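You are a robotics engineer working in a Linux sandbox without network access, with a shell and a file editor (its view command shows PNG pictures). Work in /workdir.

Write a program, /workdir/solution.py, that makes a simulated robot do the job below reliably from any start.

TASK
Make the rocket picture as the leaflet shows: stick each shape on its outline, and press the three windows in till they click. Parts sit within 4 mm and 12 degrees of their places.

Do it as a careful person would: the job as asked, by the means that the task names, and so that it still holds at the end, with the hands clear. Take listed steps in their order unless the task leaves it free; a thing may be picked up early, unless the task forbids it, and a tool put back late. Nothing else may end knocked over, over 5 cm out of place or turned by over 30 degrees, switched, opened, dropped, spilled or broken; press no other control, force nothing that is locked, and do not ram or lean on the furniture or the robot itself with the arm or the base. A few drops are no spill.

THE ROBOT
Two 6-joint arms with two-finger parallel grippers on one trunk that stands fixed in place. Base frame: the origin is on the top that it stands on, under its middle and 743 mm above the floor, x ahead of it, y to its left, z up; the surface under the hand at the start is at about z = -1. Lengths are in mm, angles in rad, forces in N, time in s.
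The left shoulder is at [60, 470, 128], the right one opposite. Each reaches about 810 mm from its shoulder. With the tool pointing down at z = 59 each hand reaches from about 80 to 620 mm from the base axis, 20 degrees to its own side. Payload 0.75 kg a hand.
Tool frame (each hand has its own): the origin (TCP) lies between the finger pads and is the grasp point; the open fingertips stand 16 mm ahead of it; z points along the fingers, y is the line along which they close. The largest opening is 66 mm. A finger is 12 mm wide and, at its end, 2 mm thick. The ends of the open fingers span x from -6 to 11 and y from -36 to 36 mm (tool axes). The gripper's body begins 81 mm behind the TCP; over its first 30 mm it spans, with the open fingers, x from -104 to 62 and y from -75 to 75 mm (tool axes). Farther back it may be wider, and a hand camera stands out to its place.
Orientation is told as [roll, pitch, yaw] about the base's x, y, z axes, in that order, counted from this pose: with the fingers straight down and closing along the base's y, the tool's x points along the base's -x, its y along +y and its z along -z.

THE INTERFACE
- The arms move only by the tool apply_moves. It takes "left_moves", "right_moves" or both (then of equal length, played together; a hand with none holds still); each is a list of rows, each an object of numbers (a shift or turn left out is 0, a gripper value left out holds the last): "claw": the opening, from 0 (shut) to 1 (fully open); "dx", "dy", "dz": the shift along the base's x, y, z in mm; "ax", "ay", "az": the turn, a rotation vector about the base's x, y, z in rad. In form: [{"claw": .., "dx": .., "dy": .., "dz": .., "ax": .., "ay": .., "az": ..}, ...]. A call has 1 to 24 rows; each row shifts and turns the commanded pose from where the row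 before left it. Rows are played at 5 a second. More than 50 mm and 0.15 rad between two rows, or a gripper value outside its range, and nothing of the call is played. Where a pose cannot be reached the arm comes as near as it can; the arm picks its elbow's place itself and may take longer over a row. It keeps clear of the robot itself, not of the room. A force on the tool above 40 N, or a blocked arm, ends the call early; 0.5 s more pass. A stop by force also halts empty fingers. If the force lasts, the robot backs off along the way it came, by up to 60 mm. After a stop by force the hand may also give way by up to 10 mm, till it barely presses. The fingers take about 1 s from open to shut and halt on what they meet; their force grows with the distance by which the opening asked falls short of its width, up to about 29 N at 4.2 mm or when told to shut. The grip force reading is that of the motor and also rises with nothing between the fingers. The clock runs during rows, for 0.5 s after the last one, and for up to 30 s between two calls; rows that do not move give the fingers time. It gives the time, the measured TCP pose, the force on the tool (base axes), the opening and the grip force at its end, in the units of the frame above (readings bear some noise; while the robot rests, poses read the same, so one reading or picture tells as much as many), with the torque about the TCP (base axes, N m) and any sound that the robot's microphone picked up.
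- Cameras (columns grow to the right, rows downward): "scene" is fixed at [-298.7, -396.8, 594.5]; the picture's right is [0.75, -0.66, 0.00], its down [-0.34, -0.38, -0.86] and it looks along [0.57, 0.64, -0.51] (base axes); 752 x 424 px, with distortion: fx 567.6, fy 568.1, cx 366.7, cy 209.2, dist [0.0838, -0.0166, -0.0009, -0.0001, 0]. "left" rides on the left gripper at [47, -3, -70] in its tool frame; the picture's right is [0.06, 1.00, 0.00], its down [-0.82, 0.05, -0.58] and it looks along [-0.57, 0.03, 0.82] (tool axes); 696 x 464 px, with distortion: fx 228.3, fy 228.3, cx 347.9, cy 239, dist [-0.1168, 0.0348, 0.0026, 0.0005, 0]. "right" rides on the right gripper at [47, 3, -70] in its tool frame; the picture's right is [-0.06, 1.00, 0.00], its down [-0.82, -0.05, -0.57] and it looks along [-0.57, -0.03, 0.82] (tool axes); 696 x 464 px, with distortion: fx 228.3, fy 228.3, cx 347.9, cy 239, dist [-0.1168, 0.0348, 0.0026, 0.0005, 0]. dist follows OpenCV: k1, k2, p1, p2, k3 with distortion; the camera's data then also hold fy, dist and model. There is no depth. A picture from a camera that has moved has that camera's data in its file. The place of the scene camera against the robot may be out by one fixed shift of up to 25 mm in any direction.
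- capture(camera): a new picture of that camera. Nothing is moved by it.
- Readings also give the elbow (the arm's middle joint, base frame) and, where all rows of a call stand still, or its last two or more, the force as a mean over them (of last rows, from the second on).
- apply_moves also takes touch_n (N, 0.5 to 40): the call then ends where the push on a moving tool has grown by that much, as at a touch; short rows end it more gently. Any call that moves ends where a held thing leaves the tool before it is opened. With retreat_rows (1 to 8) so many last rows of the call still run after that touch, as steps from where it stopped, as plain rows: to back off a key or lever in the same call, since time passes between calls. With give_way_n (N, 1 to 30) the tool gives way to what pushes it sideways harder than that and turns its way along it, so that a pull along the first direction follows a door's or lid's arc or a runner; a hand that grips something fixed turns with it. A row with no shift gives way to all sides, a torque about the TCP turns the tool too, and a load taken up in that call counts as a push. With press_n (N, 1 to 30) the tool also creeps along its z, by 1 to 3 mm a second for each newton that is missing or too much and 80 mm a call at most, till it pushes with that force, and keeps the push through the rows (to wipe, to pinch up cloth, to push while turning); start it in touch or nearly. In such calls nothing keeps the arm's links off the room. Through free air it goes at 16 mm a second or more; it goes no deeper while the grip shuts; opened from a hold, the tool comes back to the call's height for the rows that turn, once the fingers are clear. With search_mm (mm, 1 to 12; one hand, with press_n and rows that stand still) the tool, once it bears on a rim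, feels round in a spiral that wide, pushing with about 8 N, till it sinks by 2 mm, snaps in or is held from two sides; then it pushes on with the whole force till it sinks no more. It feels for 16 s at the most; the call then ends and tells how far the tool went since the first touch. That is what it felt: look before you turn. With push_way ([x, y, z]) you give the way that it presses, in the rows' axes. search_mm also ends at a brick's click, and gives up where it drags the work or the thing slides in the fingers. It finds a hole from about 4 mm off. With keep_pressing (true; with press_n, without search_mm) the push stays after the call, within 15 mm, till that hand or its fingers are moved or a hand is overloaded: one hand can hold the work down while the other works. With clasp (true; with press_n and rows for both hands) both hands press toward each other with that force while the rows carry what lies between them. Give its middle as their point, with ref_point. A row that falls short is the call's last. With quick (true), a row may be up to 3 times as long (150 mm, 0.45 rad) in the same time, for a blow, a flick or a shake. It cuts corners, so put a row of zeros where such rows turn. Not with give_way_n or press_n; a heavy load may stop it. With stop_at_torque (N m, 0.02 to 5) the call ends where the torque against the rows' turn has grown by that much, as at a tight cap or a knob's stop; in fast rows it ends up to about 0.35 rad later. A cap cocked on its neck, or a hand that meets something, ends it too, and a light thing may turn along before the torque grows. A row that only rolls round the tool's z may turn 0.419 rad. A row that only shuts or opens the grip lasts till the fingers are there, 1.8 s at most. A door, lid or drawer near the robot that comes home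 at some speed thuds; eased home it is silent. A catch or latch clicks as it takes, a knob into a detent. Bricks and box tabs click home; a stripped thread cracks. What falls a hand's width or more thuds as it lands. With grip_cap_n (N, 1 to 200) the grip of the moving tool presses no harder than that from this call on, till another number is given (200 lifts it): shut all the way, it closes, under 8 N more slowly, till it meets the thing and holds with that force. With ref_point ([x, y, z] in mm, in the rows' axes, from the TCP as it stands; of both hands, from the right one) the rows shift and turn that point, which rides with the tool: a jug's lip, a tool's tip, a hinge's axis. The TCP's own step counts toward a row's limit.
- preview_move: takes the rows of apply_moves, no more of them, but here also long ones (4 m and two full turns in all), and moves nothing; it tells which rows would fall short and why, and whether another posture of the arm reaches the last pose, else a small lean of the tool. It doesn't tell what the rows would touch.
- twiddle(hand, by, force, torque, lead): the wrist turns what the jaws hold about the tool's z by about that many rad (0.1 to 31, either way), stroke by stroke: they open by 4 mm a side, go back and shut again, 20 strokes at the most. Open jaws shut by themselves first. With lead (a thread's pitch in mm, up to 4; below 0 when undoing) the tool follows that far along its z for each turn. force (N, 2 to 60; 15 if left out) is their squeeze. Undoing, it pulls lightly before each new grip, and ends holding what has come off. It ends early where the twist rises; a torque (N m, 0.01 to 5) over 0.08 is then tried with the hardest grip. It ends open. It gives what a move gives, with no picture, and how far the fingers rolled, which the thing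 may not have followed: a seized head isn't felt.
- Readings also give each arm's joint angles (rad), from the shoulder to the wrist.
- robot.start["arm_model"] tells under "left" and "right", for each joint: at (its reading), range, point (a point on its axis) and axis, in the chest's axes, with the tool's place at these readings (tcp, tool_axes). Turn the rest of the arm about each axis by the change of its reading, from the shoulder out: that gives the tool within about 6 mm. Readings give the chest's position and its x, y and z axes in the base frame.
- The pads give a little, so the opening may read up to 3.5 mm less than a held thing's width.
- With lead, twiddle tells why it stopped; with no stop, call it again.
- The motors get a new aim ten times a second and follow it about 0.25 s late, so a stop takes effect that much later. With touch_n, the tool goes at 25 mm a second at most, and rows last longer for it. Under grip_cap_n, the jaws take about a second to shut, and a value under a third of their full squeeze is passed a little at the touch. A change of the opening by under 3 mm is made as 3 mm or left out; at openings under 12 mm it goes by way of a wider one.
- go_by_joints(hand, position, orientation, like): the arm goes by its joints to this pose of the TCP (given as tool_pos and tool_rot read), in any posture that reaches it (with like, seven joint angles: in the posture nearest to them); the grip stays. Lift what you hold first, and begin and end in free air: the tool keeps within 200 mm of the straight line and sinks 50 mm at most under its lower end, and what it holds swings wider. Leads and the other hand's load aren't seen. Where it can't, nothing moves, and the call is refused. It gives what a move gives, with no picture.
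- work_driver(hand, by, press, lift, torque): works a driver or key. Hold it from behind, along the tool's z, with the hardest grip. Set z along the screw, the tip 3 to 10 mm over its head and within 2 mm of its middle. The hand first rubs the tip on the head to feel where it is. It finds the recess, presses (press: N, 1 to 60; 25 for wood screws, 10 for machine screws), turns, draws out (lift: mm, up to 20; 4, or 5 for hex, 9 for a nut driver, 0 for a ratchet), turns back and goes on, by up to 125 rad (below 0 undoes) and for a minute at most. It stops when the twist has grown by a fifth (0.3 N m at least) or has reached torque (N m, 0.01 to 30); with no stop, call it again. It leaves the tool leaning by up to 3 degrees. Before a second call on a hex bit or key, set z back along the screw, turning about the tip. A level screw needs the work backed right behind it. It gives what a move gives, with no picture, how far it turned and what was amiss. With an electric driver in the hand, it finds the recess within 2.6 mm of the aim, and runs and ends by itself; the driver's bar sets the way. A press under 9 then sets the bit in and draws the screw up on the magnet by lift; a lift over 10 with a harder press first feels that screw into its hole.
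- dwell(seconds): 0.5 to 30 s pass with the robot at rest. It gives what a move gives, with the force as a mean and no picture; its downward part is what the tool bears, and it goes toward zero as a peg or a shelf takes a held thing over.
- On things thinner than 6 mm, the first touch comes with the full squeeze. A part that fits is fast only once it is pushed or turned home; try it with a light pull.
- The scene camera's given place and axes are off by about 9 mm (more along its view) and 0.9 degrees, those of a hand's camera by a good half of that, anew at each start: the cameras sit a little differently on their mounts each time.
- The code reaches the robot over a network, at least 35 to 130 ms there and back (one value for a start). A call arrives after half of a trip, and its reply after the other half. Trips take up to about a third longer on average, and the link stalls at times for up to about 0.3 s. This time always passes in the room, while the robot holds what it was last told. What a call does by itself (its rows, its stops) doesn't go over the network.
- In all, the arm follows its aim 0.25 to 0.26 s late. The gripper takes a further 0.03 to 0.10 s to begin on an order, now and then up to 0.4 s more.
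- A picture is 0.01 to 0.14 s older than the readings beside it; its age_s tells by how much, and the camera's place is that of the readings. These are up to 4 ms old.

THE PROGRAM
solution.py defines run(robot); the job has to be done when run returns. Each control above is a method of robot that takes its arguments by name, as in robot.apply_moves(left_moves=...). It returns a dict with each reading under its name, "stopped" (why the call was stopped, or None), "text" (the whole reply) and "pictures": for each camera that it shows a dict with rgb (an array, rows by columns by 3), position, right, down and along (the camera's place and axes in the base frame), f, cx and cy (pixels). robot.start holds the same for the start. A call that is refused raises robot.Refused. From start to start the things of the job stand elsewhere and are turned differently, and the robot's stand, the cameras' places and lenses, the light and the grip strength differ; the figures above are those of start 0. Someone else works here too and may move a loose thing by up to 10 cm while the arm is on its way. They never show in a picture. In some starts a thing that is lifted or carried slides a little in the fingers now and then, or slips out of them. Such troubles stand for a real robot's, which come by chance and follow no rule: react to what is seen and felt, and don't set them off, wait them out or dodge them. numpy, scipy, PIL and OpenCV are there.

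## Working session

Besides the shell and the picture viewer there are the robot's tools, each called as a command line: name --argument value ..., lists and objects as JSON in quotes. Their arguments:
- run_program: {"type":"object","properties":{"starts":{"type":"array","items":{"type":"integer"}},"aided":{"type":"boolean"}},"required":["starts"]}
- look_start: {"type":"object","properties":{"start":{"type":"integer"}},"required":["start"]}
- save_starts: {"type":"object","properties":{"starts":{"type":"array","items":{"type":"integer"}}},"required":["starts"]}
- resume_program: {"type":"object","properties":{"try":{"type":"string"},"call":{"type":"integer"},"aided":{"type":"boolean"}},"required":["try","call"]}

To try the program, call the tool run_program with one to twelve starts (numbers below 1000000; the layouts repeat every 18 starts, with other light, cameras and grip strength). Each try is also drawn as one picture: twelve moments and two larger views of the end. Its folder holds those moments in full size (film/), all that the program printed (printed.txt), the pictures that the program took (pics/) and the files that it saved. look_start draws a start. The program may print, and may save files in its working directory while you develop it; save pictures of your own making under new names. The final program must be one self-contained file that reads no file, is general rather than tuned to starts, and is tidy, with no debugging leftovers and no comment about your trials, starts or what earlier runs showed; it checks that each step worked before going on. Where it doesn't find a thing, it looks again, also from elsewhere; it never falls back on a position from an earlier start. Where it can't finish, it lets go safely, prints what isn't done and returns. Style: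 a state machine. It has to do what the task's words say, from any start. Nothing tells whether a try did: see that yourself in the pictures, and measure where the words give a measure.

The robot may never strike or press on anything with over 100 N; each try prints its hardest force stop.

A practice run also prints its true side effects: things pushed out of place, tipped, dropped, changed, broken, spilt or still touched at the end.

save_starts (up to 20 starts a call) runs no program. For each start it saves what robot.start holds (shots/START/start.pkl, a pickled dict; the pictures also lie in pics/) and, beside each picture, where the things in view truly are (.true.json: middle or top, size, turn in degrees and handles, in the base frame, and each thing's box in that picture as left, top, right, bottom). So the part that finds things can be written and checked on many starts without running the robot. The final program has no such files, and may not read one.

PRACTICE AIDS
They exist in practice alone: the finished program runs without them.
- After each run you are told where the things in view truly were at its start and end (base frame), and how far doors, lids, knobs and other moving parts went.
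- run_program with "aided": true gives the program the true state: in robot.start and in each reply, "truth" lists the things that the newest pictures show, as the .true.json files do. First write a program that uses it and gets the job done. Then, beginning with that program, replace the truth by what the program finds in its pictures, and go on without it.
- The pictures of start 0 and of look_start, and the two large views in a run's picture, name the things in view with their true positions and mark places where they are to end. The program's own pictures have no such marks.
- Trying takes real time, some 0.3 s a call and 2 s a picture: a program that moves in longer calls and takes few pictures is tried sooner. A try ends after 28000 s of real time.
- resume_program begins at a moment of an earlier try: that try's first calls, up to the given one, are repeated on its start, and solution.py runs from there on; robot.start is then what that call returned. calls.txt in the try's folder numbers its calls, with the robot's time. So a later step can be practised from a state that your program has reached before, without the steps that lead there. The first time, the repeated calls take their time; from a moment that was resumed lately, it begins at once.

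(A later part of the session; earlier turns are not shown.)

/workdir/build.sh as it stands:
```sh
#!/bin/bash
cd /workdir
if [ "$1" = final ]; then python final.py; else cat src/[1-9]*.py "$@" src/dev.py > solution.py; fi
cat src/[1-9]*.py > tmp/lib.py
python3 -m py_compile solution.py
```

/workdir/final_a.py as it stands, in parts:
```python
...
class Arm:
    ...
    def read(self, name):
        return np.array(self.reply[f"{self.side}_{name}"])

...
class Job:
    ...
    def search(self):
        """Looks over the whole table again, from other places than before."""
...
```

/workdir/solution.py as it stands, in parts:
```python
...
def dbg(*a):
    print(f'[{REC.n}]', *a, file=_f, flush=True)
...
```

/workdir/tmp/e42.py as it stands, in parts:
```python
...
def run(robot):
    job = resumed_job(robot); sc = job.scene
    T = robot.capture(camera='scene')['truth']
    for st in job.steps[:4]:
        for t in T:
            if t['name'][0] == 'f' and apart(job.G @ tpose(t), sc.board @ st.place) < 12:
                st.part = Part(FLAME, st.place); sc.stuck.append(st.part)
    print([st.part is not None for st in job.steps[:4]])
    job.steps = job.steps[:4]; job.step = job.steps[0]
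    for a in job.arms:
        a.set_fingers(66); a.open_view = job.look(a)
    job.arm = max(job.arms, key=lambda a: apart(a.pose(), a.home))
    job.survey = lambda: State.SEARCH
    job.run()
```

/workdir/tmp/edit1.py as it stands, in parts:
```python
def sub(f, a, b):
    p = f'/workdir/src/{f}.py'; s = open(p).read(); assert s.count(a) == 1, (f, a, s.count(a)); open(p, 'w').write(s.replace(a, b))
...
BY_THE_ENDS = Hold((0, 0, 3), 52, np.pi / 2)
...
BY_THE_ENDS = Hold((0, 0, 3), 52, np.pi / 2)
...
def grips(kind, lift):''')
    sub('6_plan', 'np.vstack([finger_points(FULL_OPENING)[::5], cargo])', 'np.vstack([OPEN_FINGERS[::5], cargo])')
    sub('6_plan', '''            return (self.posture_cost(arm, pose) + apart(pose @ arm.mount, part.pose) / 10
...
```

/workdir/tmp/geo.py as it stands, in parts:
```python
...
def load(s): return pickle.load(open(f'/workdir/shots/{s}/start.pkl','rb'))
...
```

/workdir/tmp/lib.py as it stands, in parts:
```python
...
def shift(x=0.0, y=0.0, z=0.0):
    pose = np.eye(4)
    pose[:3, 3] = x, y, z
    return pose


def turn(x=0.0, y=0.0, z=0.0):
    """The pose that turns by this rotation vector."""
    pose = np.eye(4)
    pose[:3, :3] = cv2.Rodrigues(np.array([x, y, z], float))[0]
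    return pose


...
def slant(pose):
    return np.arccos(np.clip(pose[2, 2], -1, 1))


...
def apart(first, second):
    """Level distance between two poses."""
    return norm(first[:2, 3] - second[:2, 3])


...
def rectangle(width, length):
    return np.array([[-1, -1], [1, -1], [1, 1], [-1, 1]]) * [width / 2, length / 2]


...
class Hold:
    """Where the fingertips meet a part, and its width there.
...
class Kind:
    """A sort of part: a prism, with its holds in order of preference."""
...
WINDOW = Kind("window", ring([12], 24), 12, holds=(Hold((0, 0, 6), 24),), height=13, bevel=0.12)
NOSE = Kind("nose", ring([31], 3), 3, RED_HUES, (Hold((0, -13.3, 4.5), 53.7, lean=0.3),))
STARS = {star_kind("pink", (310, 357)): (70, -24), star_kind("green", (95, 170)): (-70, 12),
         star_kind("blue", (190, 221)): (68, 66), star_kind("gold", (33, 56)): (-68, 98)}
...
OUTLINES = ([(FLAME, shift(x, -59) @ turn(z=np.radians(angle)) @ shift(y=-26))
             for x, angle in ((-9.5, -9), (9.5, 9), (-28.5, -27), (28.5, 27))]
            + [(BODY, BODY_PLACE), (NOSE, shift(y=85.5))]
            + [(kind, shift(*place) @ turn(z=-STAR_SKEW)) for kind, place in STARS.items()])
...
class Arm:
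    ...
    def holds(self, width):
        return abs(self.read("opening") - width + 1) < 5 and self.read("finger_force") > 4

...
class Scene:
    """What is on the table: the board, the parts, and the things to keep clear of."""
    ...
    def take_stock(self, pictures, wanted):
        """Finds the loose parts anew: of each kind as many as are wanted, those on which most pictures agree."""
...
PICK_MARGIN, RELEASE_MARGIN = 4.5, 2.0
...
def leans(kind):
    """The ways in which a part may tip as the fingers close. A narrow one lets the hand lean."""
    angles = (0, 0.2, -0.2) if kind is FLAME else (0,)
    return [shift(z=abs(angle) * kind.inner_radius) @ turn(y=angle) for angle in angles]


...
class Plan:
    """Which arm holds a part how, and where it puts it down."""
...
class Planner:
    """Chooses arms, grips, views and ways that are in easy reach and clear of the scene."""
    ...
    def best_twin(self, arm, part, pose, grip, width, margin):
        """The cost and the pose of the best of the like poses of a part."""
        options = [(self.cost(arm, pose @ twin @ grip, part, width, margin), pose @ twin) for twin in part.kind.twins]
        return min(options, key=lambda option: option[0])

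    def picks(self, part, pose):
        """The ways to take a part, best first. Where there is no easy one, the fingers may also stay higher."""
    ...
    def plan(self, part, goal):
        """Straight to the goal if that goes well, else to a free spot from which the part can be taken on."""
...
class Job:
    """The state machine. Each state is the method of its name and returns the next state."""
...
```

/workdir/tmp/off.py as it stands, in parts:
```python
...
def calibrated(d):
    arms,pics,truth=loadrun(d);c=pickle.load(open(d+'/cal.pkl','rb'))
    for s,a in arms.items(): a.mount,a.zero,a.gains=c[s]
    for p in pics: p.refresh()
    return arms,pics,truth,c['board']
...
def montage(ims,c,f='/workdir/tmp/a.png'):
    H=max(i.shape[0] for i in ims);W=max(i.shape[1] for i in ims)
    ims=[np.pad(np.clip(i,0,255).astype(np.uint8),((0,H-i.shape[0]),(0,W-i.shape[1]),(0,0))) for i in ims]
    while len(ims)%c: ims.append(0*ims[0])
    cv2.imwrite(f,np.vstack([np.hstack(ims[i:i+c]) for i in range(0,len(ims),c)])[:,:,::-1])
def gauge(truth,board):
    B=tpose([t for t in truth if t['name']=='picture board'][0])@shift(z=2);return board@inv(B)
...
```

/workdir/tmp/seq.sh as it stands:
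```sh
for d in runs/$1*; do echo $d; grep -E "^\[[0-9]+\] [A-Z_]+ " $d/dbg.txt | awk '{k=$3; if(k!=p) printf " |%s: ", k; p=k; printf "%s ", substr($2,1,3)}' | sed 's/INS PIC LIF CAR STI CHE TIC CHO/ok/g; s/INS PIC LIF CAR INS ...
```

resume_program --try "044_start109" --call 122 --aided true

```text
start 109: the program ran to its end; ended at 1008 s after 362 calls; force stops 0; side effects: none; picture: runs/058_start109/film.png
truly, at the start (base frame, mm): picture board middle [356.0, 1.0, 3.0], turned -96.0 degrees; rocket body middle [248.0, 293.0, 6.0], turned -125.0 degrees; nose cone middle [428.0, -254.0, 6.0], turned 138.0 degrees; flame shape middle [473.0, 174.0, 6.0], turned -13.0 degrees; flame shape middle [62.0, 94.0, 5.0], turned 102.0 degrees; flame shape middle [299.0, -323.0, 6.0], turned 14.0 degrees; flame shape middle [324.0, -162.0, 6.0], turned 160.0 degrees; star shape middle [289.0, -240.0, 6.0], turned -92.0 degrees; star shape middle [146.0, 37.0, 5.0], turned -26.0 degrees; star shape middle [379.0, -166.0, 6.0], turned -139.0 degrees; star shape middle [350.0, 145.0, 6.0], turned 84.0 degrees; window disc middle [234.0, -158.0, 8.0], turned -167.0 degrees; window disc middle [155.0, -30.0, 6.0], turned -83.0 degrees; window disc middle [435.0, -168.0, 8.0], turned -27.0 degrees; letter tile middle [301.0, -398.0, 27.0], turned -96.0 degrees; letter tile middle [217.0, -389.0, 27.0], turned -96.0 degrees
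truly, at the end (base frame, mm): picture board middle [355.0, 2.0, 3.0], turned -96.0 degrees; rocket body middle [248.0, 293.0, 6.0], turned -125.0 degrees; nose cone middle [428.0, -254.0, 6.0], turned 138.0 degrees; flame shape middle [269.0, -3.0, 10.0], turned -88.0 degrees; flame shape middle [-7.0, 89.0, 5.0], turned 103.0 degrees; flame shape middle [279.0, 51.0, 10.0], turned -124.0 degrees; flame shape middle [272.0, 24.0, 10.0], turned -106.0 degrees; star shape middle [289.0, -240.0, 6.0], turned -92.0 degrees; star shape middle [146.0, 37.0, 5.0], turned -26.0 degrees; star shape middle [379.0, -166.0, 6.0], turned -139.0 degrees; star shape middle [350.0, 145.0, 6.0], turned 84.0 degrees; window disc middle [234.0, -158.0, 8.0], turned -167.0 degrees; window disc middle [155.0, -30.0, 6.0], turned -83.0 degrees; window disc middle [435.0, -168.0, 8.0], turned -27.0 degrees; letter tile middle [294.0, -460.0, 27.0], turned -96.0 degrees; letter tile middle [301.0, -398.0, 27.0], turned -96.0 degrees
[True, True, True, False]
Not done: flame
JUDGE 3/13 r313.7/29!! n241.4/6!! f0.5/1 f286.6/152!! f1.5/1 f0.4/1 s178.6/4!! s204.9/2!! s98.8/29!! s77.8/36!! w186.9/5!! w173.8/3!! w168.7/5!!
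```

```bash
cd /workdir; cp final_a.py solution.py; sh tmp/seq.sh 058; grep -v -E "board|travel" runs/058_start109/dbg.txt | head -70 | cut -c1-140
```

```text
runs/058_start109
 |flame: SUR SEA CHO INS FIN LOO CHO INS FIN LOO CHO INS CHO INS CHO SEA CHO INS CHO INS FIN LOO CHO INS FIN LOO CHO INS CHO SEA CHO INS FIN LOO SEA CHO INS CHO SEA CHO INS FIN LOO SEA CHO INS FIN LOO SEA CHO INS FIN LOO CHO WIT 

[10] SURVEY flame
[10] SEARCH flame
[41] CHOOSE flame
[42]   plans [(34.6, True)]
[42] INSPECT flame
[46] FIND_BOARD flame
[48] LOOK_ROUND flame
[52]   seen flame [ 1.07  0.39  0.2  -0.   -0.07 -1.02] 0.91
[52] CHOOSE flame
[53]   plans [(28.8, True)]
[53] INSPECT flame
[56] FIND_BOARD flame
[58] LOOK_ROUND flame
[62]   seen flame [ 0.01 -0.13  0.06  0.    0.01  0.14] 0.91
[62] CHOOSE flame
[63]   plans [(28.8, True)]
[63] INSPECT flame
[65]   seen flame [-0.3   0.88 -0.09 -0.01  0.13 -0.34] 0.79
[67]   seen flame [-0.31 -0.21 -0.57 -0.09  0.35  0.22] 0.94
[67]   crossing [-0.08  0.18  1.09] 0.07 0.4
[67] CHOOSE flame
[68]   plans [(37.4, True)]
[68] INSPECT flame
[70]   seen flame [-0.61 -0.23 -0.27 -0.03  0.02 -0.04] 0.69
[72]   seen flame [ 0.06  0.9   0.01 -0.05  0.2  -0.22] 0.91
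[72]   crossing [0.18 0.47 1.99] 0.2 0.8
[72] CHOOSE flame
[73]   plans []
[73] SEARCH flame
[104] CHOOSE flame
[105]   plans [(22.5, True)]
[105] INSPECT flame
[108]   seen flame [-0.38  0.94 -0.22 -0.03  0.09 -0.17] 0.79
[110]   seen flame [-0.25 -0.16 -0.07 -0.13  0.23  0.22] 0.96
[110]   crossing [-0.04  0.13  0.49] 0.08 0.2
[110] CHOOSE flame
[111]   plans [(32.5, True)]
[111] INSPECT flame
[114]   seen flame [-1.9   2.02 -0.75  0.14  0.36 -0.36] 0.92
[116] FIND_BOARD flame
[118] LOOK_ROUND flame
[122]   seen flame [ 2.19 -2.23  0.46  0.   -0.01  0.45] 0.92
[122] CHOOSE flame
[123]   plans [(32.1, True)]
[123] INSPECT flame
[127]   seen flame [-1.7   1.99 -1.35  0.09  0.29 -0.32] 0.91
[129] FIND_BOARD flame
[131] LOOK_ROUND flame
[135]   seen flame [ 1.53 -2.05  0.35  0.01 -0.06  0.22] 0.92
[135] CHOOSE flame
[136]   plans [(37.1, True)]
[136] INSPECT flame
[138]   seen flame [-0.78  0.05 -0.61 -0.03 -0.09 -0.21] 0.6
[140]   seen flame [-0.03  0.96 -0.54 -0.04  0.32 -0.12] 0.9
[140]   crossing [0.22 0.56 2.67] 0.2 1.5
[140] CHOOSE flame
[141]   plans []
[141] SEARCH flame
[172] CHOOSE flame
[173]   plans [(0.1, True)]
[173] INSPECT flame
[176] FIND_BOARD flame
[179] LOOK_ROUND flame
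[184] SEARCH flame
[218] CHOOSE flame
[219]   plans [(30.6, True)]
[219] INSPECT flame
[222]   seen flame [-0.58  0.57  0.07 -0.    0.08 -0.39] 0.5
[224]   seen flame [-0.53  0.34  0.09 -0.06  0.11  0.2 ] 0.89
[224]   crossing [ 0.13  0.25 -0.56] 0.29 -0.4
```

```bash
cd /workdir; cp runs/057_start109/cal.pkl runs/058_start109/; cat > tmp/q84.py <<'EOF'
import off; off.NMAX=60
from off import *
L=pickle.load(open('runs/058_start109/log.pkl','rb'))
montage([cv2.imdecode(L[n]['png'],1) for n in (46,56,67,116,176,184)],3)
im=cv2.imread('tmp/a.png');cv2.imwrite('tmp/a.png',cv2.resize(im,None,fx=.7,fy=.7,interpolation=cv2.INTER_AREA))
EOF
python tmp/q84.py
```

```text
(no output)
```

View /workdir/tmp/a.png

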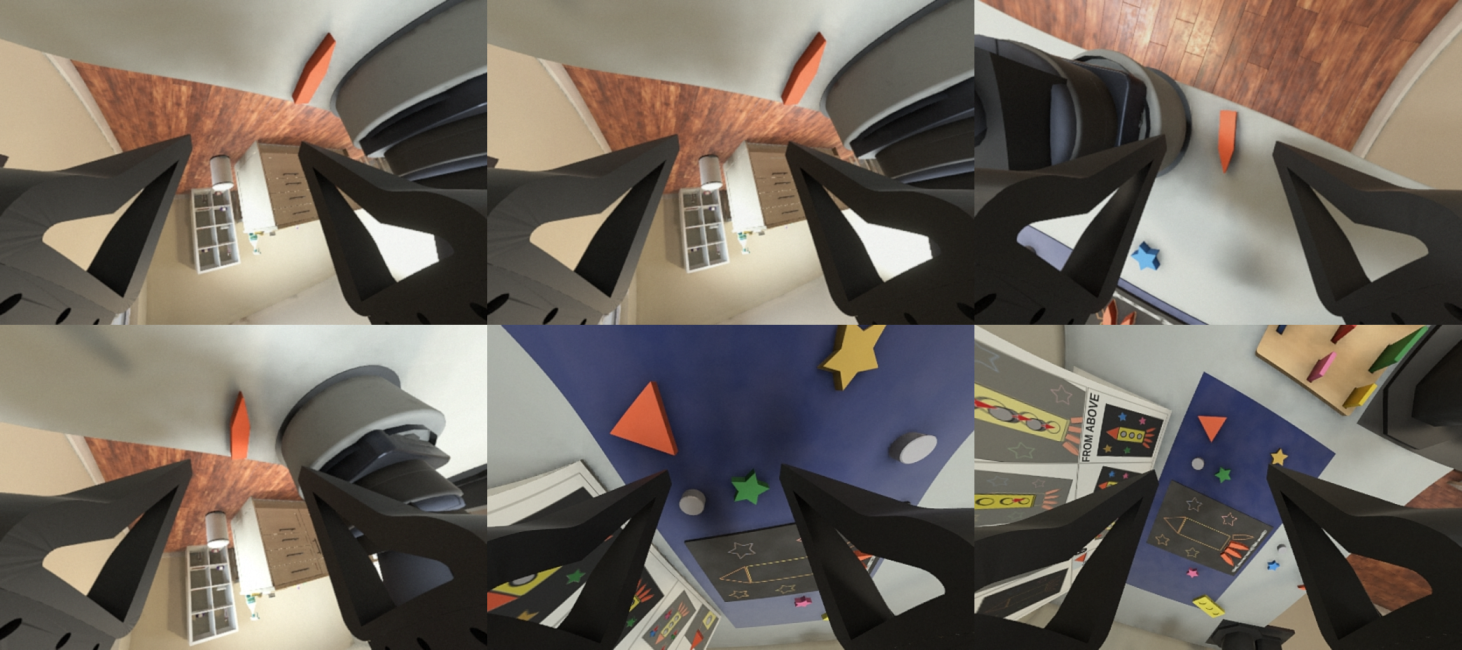

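```bash
cd /workdir/tmp && cat > ed86.py <<'EOF'
from edit1 import sub
sub('2_kit', '''    """Where the fingertips meet a part, and its width there.
''', '''    """Where the fingertips meet a part, its width there, and how much worse this hold is than the best.
''')
sub('2_kit', '''    lean: float = 0.0

''', '''    lean: float = 0.0
    cost: float = 0.0

''')
sub('2_kit', '''FLAME = Kind(''', '''BY_THE_ENDS = Hold((0, 0, 3), 52, np.pi / 2)
FLAME = Kind(''')
sub('2_kit', '''Hold((0, 10, 4), 13)))
BODY = Kind("body", rectangle(54, 120), 2, (47, 75), tuple(Hold((0, y, 3), 54) for y in (0, 20, -20)))''',
'''Hold((0, 10, 4), 13, cost=3), replace(BY_THE_ENDS, cost=COSTX)))
BODY = Kind("body", rectangle(54, 120), 2, (47, 75),
            (Hold((0, 0, 3), 54), Hold((0, 20, 3), 54, cost=3), Hold((0, -20, 3), 54, cost=3)))'''.replace('COSTX','10'))
sub('2_kit', '''BY_THE_ENDS = Hold((0, 0, 3), 52, np.pi / 2)
ON_BACK = {FLAME: replace(FLAME, holds=(BY_THE_ENDS, FLAME.holds[0])),''', '''ON_BACK = {FLAME: replace(FLAME, holds=(BY_THE_ENDS, Hold((0, 2, 3), 13, cost=3))),''')
sub('2_kit', 'Hold((0, 4, 3), 10)))', 'Hold((0, 4, 3), 10, cost=3)))')
sub('2_kit', 'a prism, with its holds in order of preference.', 'a prism, with its colour and its holds.')
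sub('6_plan', 'for rank, hold in enumerate(kind.holds):', 'for hold in kind.holds:')
sub('6_plan', '3 * (rank > 0) + ', 'hold.cost + ')
EOF
python ed86.py; cd ..; cat > tmp/q85.py <<'EOF'
import off; off.NMAX=60
from off import *
def show(x): return (round(float(x.cost),1),x.arm.side[0],x.width,round(float(slant(x.lean)),1),round(float(x.grip[2,0]),1),x.final) if x.cost<np.inf else None
for d in ['runs/057_start109']+sorted(glob.glob('runs/04[01]*'))+['runs/057_start106']:
    arms,pics,truth,board=calibrated(d);A=list(arms.values());sc=Scene(board,pics[:14],A);pl=Planner(sc,A)
    sc.take_stock(pics[:14],[FLAME]*4+[BODY,NOSE,*STARS]+[WINDOW]*3)
    print(d,[show(pl.plan(p,board@OUTLINES[i][1])) for i,p in enumerate(sc.loose[:4])],flush=True)
    if '109' in d:
        p=min(sc.loose,key=lambda p:apart(p.pose,shift(62,94)))
        for y in (89,85,80):
            p.pose=gauge(truth,board)@shift(-7,y,0)@turn(z=np.radians(103))
            print([show(x) for x in pl.picks(p,p.pose)[:4]],show(pl.plan(p,board@OUTLINES[3][1])))
EOF
timeout 570 python tmp/q85.py
```

```text
runs/057_start109 [(0.3, 'r', 13, 0.0, 0.0, True), (0.5, 'l', 13, 0.0, 0.0, True), (1.0, 'r', 13, 0.0, 0.0, True), (2.9, 'l', 13, 0.0, 0.2, True)]
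[(12.2, 'l', 52, 0.2, 0.2, True), (15.3, 'l', 52, 0.0, 0.4, True), (16.1, 'l', 52, 0.2, 0.0, True), (17.3, 'l', 13, 0.2, 0.4, True)] (16.1, 'l', 52, 0.2, 0.0, True)
[(12.4, 'l', 52, 0.2, 0.2, True), (15.6, 'l', 52, 0.0, 0.4, True), (18.2, 'l', 52, 0.2, 0.0, True), (19.5, 'l', 52, 0.0, 0.2, True)] (18.2, 'l', 52, 0.2, 0.0, True)
[(13.1, 'l', 52, 0.2, 0.2, True), (16.3, 'l', 52, 0.0, 0.4, True), (20.4, 'l', 52, 0.2, 0.2, True), (21.2, 'l', 52, 0.2, 0.4, True)] (21.5, 'l', 52, 0.2, 0.2, True)
runs/040_start54 [(1.0, 'l', 13, 0.0, 0.0, True), (0.4, 'l', 13, 0.0, 0.0, True), (0.1, 'l', 13, 0.0, 0.0, True), (8.3, 'l', 13, 0.0, 0.4, True)]
runs/040_start55 [(0.3, 'r', 13, 0.0, 0.0, True), (0.5, 'l', 13, 0.0, 0.0, True), (1.0, 'r', 13, 0.0, 0.0, True), (2.9, 'l', 13, 0.0, 0.2, True)]
runs/040_start56 [(0.1, 'l', 13, 0.0, 0.0, True), (5.3, 'l', 13, 0.2, 0.0, True), (0.4, 'l', 13, 0.0, 0.0, True), (1.5, 'r', 13, 0.0, 0.2, True)]
runs/040_start57 [(0.6, 'l', 13, 0.0, 0.0, True), (2.5, 'l', 13, 0.0, -0.2, True), (15.6, 'l', 13, 0.2, 0.4, True), (1.1, 'l', 13, 0.0, 0.0, True)]
runs/040_start58 [(2.2, 'r', 13, 0.0, 0.0, True), (11.5, 'l', 13, 0.2, -0.2, True), (2.5, 'l', 13, 0.0, 0.2, True), (6.4, 'l', 13, 0.2, 0.2, True)]
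runs/040_start59 [(0.4, 'r', 13, 0.0, 0.0, True), (0.4, 'l', 13, 0.0, 0.0, True), (5.0, 'l', 13, 0.0, 0.2, True), (0.7, 'r', 13, 0.0, 0.0, True)]
runs/041_start60 [(5.0, 'l', 13, 0.0, 0.4, True), (0.3, 'l', 13, 0.0, 0.0, True), (16.2, 'r', 52, 0.0, 0.4, True), (0.2, 'l', 13, 0.0, 0.0, True)]
runs/041_start61 [(1.0, 'r', 13, 0.0, 0.0, True), (0.5, 'r', 13, 0.0, 0.0, True), (0.2, 'l', 13, 0.0, 0.0, True), (3.0, 'l', 13, 0.0, 0.0, True)]
runs/041_start62 [(1.7, 'l', 13, 0.0, 0.2, True), (0.2, 'l', 13, 0.0, 0.0, True), (7.1, 'l', 13, 0.2, 0.0, True), (0.7, 'l', 13, 0.0, 0.0, True)]
runs/041_start63 [(6.2, 'l', 13, 0.0, 0.4, True), (0.2, 'l', 13, 0.0, 0.0, True), (7.3, 'l', 13, 0.0, 0.4, True), (3.3, 'l', 13, 0.0, 0.2, True)]
runs/041_start64 [(0.2, 'l', 13, 0.0, 0.0, True), (0.2, 'l', 13, 0.0, 0.0, True), (5.9, 'r', 13, 0.0, 0.0, True), (4.3, 'l', 13, 0.0, 0.2, True)]
runs/041_start65 [(0.3, 'l', 13, 0.0, 0.0, True), (2.0, 'l', 13, 0.0, 0.2, True), (1.9, 'l', 13, 0.0, 0.0, True), (0.3, 'r', 13, 0.0, 0.0, True)]
runs/057_start106 [(0.3, 'l', 13, 0.0, 0.0, True), (0.3, 'l', 13, 0.0, 0.0, True), (2.6, 'l', 13, 0.0, 0.2, True), (1.0, 'r', 13, 0.0, 0.0, True)]
```

```bash
cd /workdir/tmp && cat > ed87.py <<'EOF'
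from edit1 import sub
sub('2_kit', 'replace(BY_THE_ENDS, cost=10)', 'replace(BY_THE_ENDS, cost=12)')
sub('6_plan', '''def leans(kind):
    """The ways in which a part may tip as the fingers close. A narrow one lets the hand lean."""
    angles = (0, 0.2, -0.2) if kind is FLAME else (0,)
''', '''def leans(kind, width):
    """The ways in which a part may tip as the fingers close. A flame taken by its sides lets the hand lean."""
    angles = (0, 0.2, -0.2) if kind is FLAME and width < BY_THE_ENDS.width else (0,)
''')
sub('6_plan', '''            ways = product(self.arms, grips(part.kind, lift), leans(part.kind))
            for arm, (grip, width, grip_cost), lean in ways:
                cost, source = self.best_twin(arm, part, pose, lean @ grip, width, PICK_MARGIN)
                plans.append(Plan(cost + grip_cost, arm, grip, width, source, lean))
''', '''            for arm, (grip, width, grip_cost) in product(self.arms, grips(part.kind, lift)):
                for lean in leans(part.kind, width):
                    cost, source = self.best_twin(arm, part, pose, lean @ grip, width, PICK_MARGIN)
                    plans.append(Plan(cost + grip_cost, arm, grip, width, source, lean))
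''')
EOF
python ed87.py; cd ..; sed -i "s/sorted(glob.glob('runs\/04\[01\]\*'))/['runs\/040_start57','runs\/041_start60']/" tmp/q85.py;  timeout 570 python tmp/q85.py; sed -i 's/    job.steps = job.steps\[:4\]; job.step = job.steps\[0\]/    job.step = job.steps[0]; job.steps[4].tries = 99/' tmp/e42.py; ./build.sh tmp/e42.py
```

```text
runs/057_start109 [(0.3, 'r', 13, 0.0, 0.0, True), (0.5, 'l', 13, 0.0, 0.0, True), (1.0, 'r', 13, 0.0, 0.0, True), (2.9, 'l', 13, 0.0, 0.2, True)]
[(17.3, 'l', 52, 0.0, 0.4, True), (17.3, 'l', 13, 0.2, 0.4, True), (18.7, 'l', 13, 0.2, 0.2, True), (19.3, 'l', 52, 0.0, 0.2, True)] (17.5, 'l', 13, 0.2, 0.4, True)
[(17.6, 'l', 52, 0.0, 0.4, True), (21.5, 'l', 52, 0.0, 0.2, True), (24.8, 'l', 52, 0.0, 0.4, True), (28.4, 'l', 52, 0.0, 0.6, True)] (29.9, 'l', 52, 0.0, 0.2, True)
[(18.3, 'l', 52, 0.0, 0.4, True), (25.7, 'l', 52, 0.0, 0.4, True), (28.4, 'l', 52, 0.0, 0.6, True), (33.1, 'l', 52, 0.0, -0.6, True)] (26.6, 'l', 52, 0.0, 0.4, False)
runs/040_start57 [(0.6, 'l', 13, 0.0, 0.0, True), (2.5, 'l', 13, 0.0, -0.2, True), (15.6, 'l', 13, 0.2, 0.4, True), (1.1, 'l', 13, 0.0, 0.0, True)]
runs/041_start60 [(5.0, 'l', 13, 0.0, 0.4, True), (0.3, 'l', 13, 0.0, 0.0, True), (10.6, 'r', 13, 0.0, 0.0, False), (0.2, 'l', 13, 0.0, 0.0, True)]
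runs/057_start106 [(0.3, 'l', 13, 0.0, 0.0, True), (0.3, 'l', 13, 0.0, 0.0, True), (2.6, 'l', 13, 0.0, 0.2, True), (1.0, 'r', 13, 0.0, 0.0, True)]
```

resume_program --try "044_start109" --call 122 --aided true

```text
start 109: the program ran to its end; ended at 427 s after 69 calls; force stops 0; side effects: none; picture: runs/059_start109/film.png
truly, at the start (base frame, mm): picture board middle [356.0, 1.0, 3.0], turned -96.0 degrees; rocket body middle [248.0, 293.0, 6.0], turned -125.0 degrees; nose cone middle [428.0, -254.0, 6.0], turned 138.0 degrees; flame shape middle [473.0, 174.0, 6.0], turned -13.0 degrees; flame shape middle [62.0, 94.0, 5.0], turned 102.0 degrees; flame shape middle [299.0, -323.0, 6.0], turned 14.0 degrees; flame shape middle [324.0, -162.0, 6.0], turned 160.0 degrees; star shape middle [289.0, -240.0, 6.0], turned -92.0 degrees; star shape middle [146.0, 37.0, 5.0], turned -26.0 degrees; star shape middle [379.0, -166.0, 6.0], turned -139.0 degrees; star shape middle [350.0, 145.0, 6.0], turned 84.0 degrees; window disc middle [234.0, -158.0, 8.0], turned -167.0 degrees; window disc middle [155.0, -30.0, 6.0], turned -83.0 degrees; window disc middle [435.0, -168.0, 8.0], turned -27.0 degrees; letter tile middle [301.0, -398.0, 27.0], turned -96.0 degrees; letter tile middle [217.0, -389.0, 27.0], turned -96.0 degrees
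truly, at the end (base frame, mm): picture board middle [355.0, 2.0, 3.0], turned -96.0 degrees; rocket body middle [248.0, 293.0, 6.0], turned -125.0 degrees; nose cone middle [428.0, -254.0, 6.0], turned 138.0 degrees; flame shape middle [269.0, -2.0, 10.0], turned -88.0 degrees; flame shape middle [269.0, -27.0, 10.0], turned -70.0 degrees; flame shape middle [278.0, 51.0, 10.0], turned -123.0 degrees; flame shape middle [272.0, 24.0, 10.0], turned -106.0 degrees; star shape middle [289.0, -240.0, 6.0], turned -92.0 degrees; star shape middle [146.0, 37.0, 5.0], turned -26.0 degrees; star shape middle [379.0, -166.0, 6.0], turned -139.0 degrees; star shape middle [350.0, 145.0, 6.0], turned 84.0 degrees; window disc middle [234.0, -158.0, 8.0], turned -167.0 degrees; window disc middle [155.0, -30.0, 6.0], turned -83.0 degrees; window disc middle [435.0, -168.0, 8.0], turned -27.0 degrees; letter tile middle [294.0, -460.0, 27.0], turned -96.0 degrees; letter tile middle [301.0, -398.0, 27.0], turned -96.0 degrees
[True, True, True, False]
Not done: body, window, window, window, nose, pink star, green star, blue star, gold star
JUDGE 4/13 r313.7/29!! n241.4/6!! f0.7/1 f2.5/1 f0.6/0 f0.4/1 s178.6/4!! s204.9/2!! s98.8/29!! s77.8/36!! w186.9/5!! w173.8/3!! w168.7/5!!
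```

```bash
cd /workdir; sh tmp/seq.sh 059; grep -E "plans|grip|held|placed" runs/059_start109/dbg.txt | cut -c1-140; cat > tmp/e43.py <<'EOF'

# flames only, taken by their ends
FLAME.holds[2].cost = -8
_init = Job.__init__
def _i(self, robot):
    _init(self, robot); self.steps[4].tries = 99
Job.__init__ = _i
EOF
./build.sh tmp/e43.py
```

```text
runs/059_start109
 |flame: SUR SEA CHO ok  |body: WIT 

[42]   plans [(29.9, True)]
[53]   grip 51.0 19.4 0.2
[58]   held [-0.02 -0.15  0.51 -0.01  0.01 -0.17] 47 0.98 51.0
[67]   placed [-1.31  0.3  -0.01] 0.1 53 1.0 0.0 flame
```

run_program --starts '[1034,1035]' --aided true

```text
start 1034: the program ran to its end; ended at 339 s after 145 calls; force stops 0; side effects: none; picture: runs/060_start1034/film.png
truly, at the start (base frame, mm): picture board middle [301.0, 129.0, 3.0], turned -86.0 degrees; rocket body middle [257.0, 272.0, 6.0], turned -84.0 degrees; nose cone middle [366.0, -73.0, 6.0], turned -91.0 degrees; flame shape middle [302.0, 371.0, 6.0], turned -114.0 degrees; flame shape middle [228.0, 473.0, 5.0], turned 174.0 degrees; flame shape middle [49.0, 156.0, 5.0], turned -84.0 degrees; flame shape middle [263.0, -92.0, 6.0], turned 55.0 degrees; star shape middle [270.0, -226.0, 5.0], turned 101.0 degrees; star shape middle [190.0, 354.0, 6.0], turned 92.0 degrees; star shape middle [143.0, -68.0, 5.0], turned -139.0 degrees; star shape middle [369.0, 301.0, 6.0], turned -68.0 degrees; window disc middle [234.0, -147.0, 8.0], turned 175.0 degrees; window disc middle [360.0, -141.0, 8.0], turned -60.0 degrees; window disc middle [123.0, 273.0, 6.0], turned -109.0 degrees; letter tile middle [321.0, -274.0, 27.0], turned -86.0 degrees; leaflet middle [573.0, 148.0, 132.0], turned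 -83.0 degrees
truly, at the end (base frame, mm): picture board middle [302.0, 129.0, 3.0], turned -86.0 degrees; rocket body middle [257.0, 272.0, 6.0], turned -84.0 degrees; nose cone middle [366.0, -73.0, 6.0], turned -91.0 degrees; flame shape middle [217.0, 137.0, 10.0], turned -95.0 degrees; flame shape middle [224.0, 82.0, 10.0], turned -59.0 degrees; flame shape middle [217.0, 164.0, 10.0], turned -114.0 degrees; flame shape middle [217.0, 110.0, 10.0], turned -77.0 degrees; star shape middle [270.0, -226.0, 5.0], turned 101.0 degrees; star shape middle [190.0, 354.0, 6.0], turned 92.0 degrees; star shape middle [143.0, -68.0, 5.0], turned -139.0 degrees; star shape middle [369.0, 301.0, 6.0], turned -68.0 degrees; window disc middle [234.0, -147.0, 8.0], turned 175.0 degrees; window disc middle [360.0, -141.0, 8.0], turned -60.0 degrees; window disc middle [123.0, 273.0, 6.0], turned -109.0 degrees; letter tile middle [331.0, -398.0, 27.0], turned -86.0 degrees; letter tile middle [246.0, -404.0, 27.0], turned -86.0 degrees
Not done: body, window, window, window, nose, pink star, green star, blue star, gold star
JUDGE 4/13 r152.0/2!! n209.8/5!! f0.6/0 f1.6/0 f0.6/1 f1.5/0 s283.4/29!! s193.9/34!! s188.0/19!! s100.5/18!! w276.5/5!! w273.5/5!! w208.7/3!!

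start 1035: the program ran to its end; ended at 426 s after 193 calls; force stops 0; side effects: none; picture: runs/060_start1035/film.png
truly, at the start (base frame, mm): picture board middle [343.0, 115.0, -5.0], turned -96.0 degrees; rocket body middle [363.0, 277.0, -2.0], turned -106.0 degrees; nose cone middle [473.0, -221.0, -3.0], turned -96.0 degrees; flame shape middle [136.0, 102.0, -4.0], turned -116.0 degrees; flame shape middle [98.0, 301.0, -4.0], turned -24.0 degrees; flame shape middle [54.0, -93.0, -4.0], turned 100.0 degrees; flame shape middle [413.0, -68.0, -2.0], turned -180.0 degrees; star shape middle [400.0, -136.0, -2.0], turned 48.0 degrees; star shape middle [421.0, 394.0, -2.0], turned 13.0 degrees; star shape middle [283.0, -91.0, -2.0], turned -86.0 degrees; star shape middle [286.0, 413.0, -2.0], turned 97.0 degrees; window disc middle [124.0, 4.0, -2.0], turned -92.0 degrees; window disc middle [368.0, -78.0, -1.0], turned 94.0 degrees; window disc middle [111.0, -186.0, -2.0], turned -72.0 degrees; letter tile middle [294.0, -285.0, 18.0], turned -96.0 degrees; letter tile middle [209.0, -276.0, 18.0], turned -96.0 degrees
truly, at the end (base frame, mm): picture board middle [345.0, 113.0, -5.0], turned -96.0 degrees; rocket body middle [363.0, 277.0, -2.0], turned -106.0 degrees; nose cone middle [473.0, -221.0, -3.0], turned -96.0 degrees; flame shape middle [262.0, 136.0, 2.0], turned -105.0 degrees; flame shape middle [268.0, 162.0, 2.0], turned -123.0 degrees; flame shape middle [259.0, 80.0, 2.0], turned -68.0 degrees; flame shape middle [258.0, 108.0, 2.0], turned -86.0 degrees; star shape middle [400.0, -136.0, -2.0], turned 48.0 degrees; star shape middle [421.0, 394.0, -2.0], turned 13.0 degrees; star shape middle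 [283.0, -91.0, -2.0], turned -86.0 degrees; star shape middle [286.0, 413.0, -2.0], turned 97.0 degrees; window disc middle [124.0, 4.0, -2.0], turned -92.0 degrees; window disc middle [368.0, -78.0, -1.0], turned 94.0 degrees; window disc middle [111.0, -186.0, -2.0], turned -72.0 degrees; letter tile middle [282.0, -408.0, 18.0], turned -96.0 degrees; letter tile middle [369.0, -386.0, 18.0], turned -96.0 degrees
Stopped in STICK: something lies on the outline
Not done: body, window, window, window, nose, pink star, green star, blue star, gold star
JUDGE 4/13 r165.1/10!! n326.2/0!! f0.7/0 f0.6/0 f1.5/1 f1.4/1 s175.7/0!! s218.5/35!! s140.8/10!! s244.1/23!! w221.6/3!! w187.6/4!! w364.6/3!!
```

```bash
cd /workdir; cp final_a.py solution.py; sh tmp/seq.sh 060; grep -hE "grip|stopped" runs/060_*/dbg.txt | cut -c1-100; grep -B22 -A3 "stopped" runs/060_start1035/dbg.txt | cut -c1-140; python - <<'EOF'
import pickle,re
D=open('runs/060_start1035/dbg.txt').read();n=int(re.search(r'\[(\d+)\] !! stopped',D)[1])
L=pickle.load(open('runs/060_start1035/log.pkl','rb'))
for l in L[n-6:n+2]:
    print(l['n'],[(t['centre'],t['tilt']) for t in l['r']['truth'] if t['name'][0] in 'fp' and t['centre'][0]>200])
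EOF
```

```text
runs/060_start1034
 |None: SUR CHO  |flame: ok ok ok INS CHO ok  |body: WIT 

runs/060_start1035
 |None: SUR CHO  |flame: ok ok take STI REC PUT LAY SEA CHO ok ok  |body: WIT 

[41]   grip 51.0 24.1 0.0
[67]   grip 51.0 24.3 0.2
[97]   grip 51.0 24.2 0.2
[123]   grip 51.0 24.1 0.4
[40]   grip 50.9 20.1 0.0
[67]   grip 50.9 19.9 0.2
[95]   grip 50.9 20.5 0.4
[103] !! stopped something lies on the outline
[153]   grip 50.9 20.0 0.2
[175]   grip 12.0 18.7 0.4
[84] CHOOSE flame
[85]   plans [(-1.0, True), (7.4, True)]
[85] INSPECT flame
[89]   travel [-0.72  0.36 -0.23  0.13  0.07  0.21]
[90]   seen flame [ 0.95 -0.08 -0.5  -0.97  7.69  0.49] 0.87
[91]   travel [-1.56  0.76 -0.71  0.38  0.39 -0.12]
[92]   seen flame [-0.26  0.55 -0.33 -0.06 -0.26  0.01] 0.99
[92]   crossing [-0.01 -0.32  0.18] 0.32 -0.7
[92] PICK flame
[94]   descend [-1.12  1.44  0.05]
[95]   grip 50.9 20.5 0.4
[95] LIFT flame
[96] CARRY flame
[98]   travel [ 0.22 -0.62  0.44  0.09 -0.05 -0.03]
[99]   held [-0.11 -0.27  0.97 -0.07  0.06  0.01] 50 1.0 50.9
[99]   board [-0.35  0.64 -0.21  0.25  0.01  0.08] 241 1.0
[99] STICK flame
[100]   descend [ 0.04  0.45 -0.54]
[100]   line [ 0.69 -1.05]
[101]   line [ 0.5  -0.05]
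[102]   lower 4.7 2 [-3.17  2.86 11.16] [ 0.53  0.14 -0.18]
[103]   lower 0 4 [-1.44  2.29  9.63] [-0.  -0.3  0.1]
[103] !! stopped something lies on the outline
[103] RECOVER flame
[105] PUT_BACK flame
[107]   travel [-1.59  1.94 -0.78  0.53  0.51  0.28]
97 [([344.0, 115.0, -5.0], 0), ([261.0, 138.0, 2.0], 0), ([254.0, 177.0, 42.0], 2), ([256.0, 110.0, 2.0], 0)]
98 [([344.0, 115.0, -5.0], 0), ([261.0, 138.0, 2.0], 0), ([265.0, 165.0, 30.0], 0), ([256.0, 110.0, 2.0], 0)]
99 [([344.0, 115.0, -5.0], 0), ([261.0, 138.0, 2.0], 0), ([265.0, 165.0, 30.0], 0), ([256.0, 110.0, 2.0], 0)]
100 [([344.0, 115.0, -5.0], 0), ([261.0, 138.0, 2.0], 0), ([265.0, 163.0, 7.0], 0), ([256.0, 110.0, 2.0], 0)]
101 [([344.0, 114.0, -5.0], 0), ([261.0, 137.0, 2.0], 0), ([266.0, 162.0, 7.0], 1), ([257.0, 109.0, 2.0], 0)]
102 [([344.0, 114.0, -5.0], 0), ([262.0, 137.0, 2.0], 0), ([266.0, 162.0, 6.0], 1), ([257.0, 109.0, 2.0], 0)]
103 [([344.0, 114.0, -5.0], 0), ([262.0, 137.0, 2.0], 0), ([266.0, 162.0, 6.0], 1), ([257.0, 109.0, 2.0], 0)]
104 [([344.0, 114.0, -5.0], 0), ([262.0, 137.0, 2.0], 0), ([266.0, 161.0, 26.0], 1), ([257.0, 109.0, 2.0], 0)]
```

```bash
cd /workdir; cp -r src src_v28; ./build.sh final; wc -l solution.py; awk 'length>120' solution.py | wc -l; grep -n -i -E "dbg|truth|open\(|pickle" solution.py; python -m pyflakes solution.py 2>&1 | head; grep -n "#" solution.py | grep -v -- "-----"; cat tmp/judge_final.py; tail -2 tmp/final_truths.txt; cp solution.py final_b.py
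```

```text
1887 solution.py
0
python3.13: No module named pyflakes
202:# A part that has fallen may lie on its back, a flame also on its side. It is turned about the line of its first hold.
224:BOARD_TINT = (0.35, 0.35, -1)  # Tells the board from both mat and table, and does not take the mat for the board.
227:# A finger's blade and root as half-spaces (a, b, c, d) with a x + b y + c z <= d, in tool axes with y counted
228:# outward from the inner face of the fingertip, and the edges that outline the blade in the hand's camera.
737:        self.open_view = None  # A picture with the fingers open, which tells what they hide.
907:ASLANT = 0.3  # A part that seems to lean less than this is taken as level.
991:                part.kind = part.kind if new.kind is WINDOW else new.kind  # A window looks the same either way up.
1349:NEAT, PASSABLE = 0.6, 0.82  # Errors as shares of the tolerance: what is asked at first, and what may stay in the end.
1350:SURE, LIKELY = 0.62, 0.5  # Shares of a part's edges that a picture shows where they belong.
1351:BLOOM = 0.8  # Bright edges spread in a picture, so that a part looks this much nearer than it is.
import sys, numpy as np
sys.path.insert(0, '/workdir')
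from solution import *
src = open('/workdir/src/dev.py').read()
exec(src[src.index('def _judge'):src.index('def run(robot)')])
def parse(line):
    names = ['picture board', 'r', 'n', 'f', 's', 'w']
    T = []
    for n, grp in zip(names, line.split(';')):
        for item in grp.split():
            v = [float(x) for x in item.split(',')]
            T.append((n, *(v + [0])[:4]))
    return T
for line in open('/workdir/tmp/final_truths.txt'):
    if not line.strip(): continue
    k, rest = line.split(':')
    T = parse(rest)
    print(k, len(T) - 1, _judge(T))
110: 343,21,0,-95; 350,19,7,85; 425,6,7,145; 257,-13,7,-68 259,42,7,-104 255,16,7,-86 264,68,7,-122; 444,79,7,-168 402,-52,7,49 359,91,7,48 314,-48,7,-167; 350,19,15 388,16,15 312,22,15
111: 250,142,2,-78; 257,144,9,101; 342,161,9,-79; 161,165,9,-105 179,86,9,-52 165,137,9,-87 170,112,9,-70; 334,227,9,-150 330,89,9,-78 247,213,9,137 239,70,9,66; 257,144,16 295,151,16 220,137,16
```

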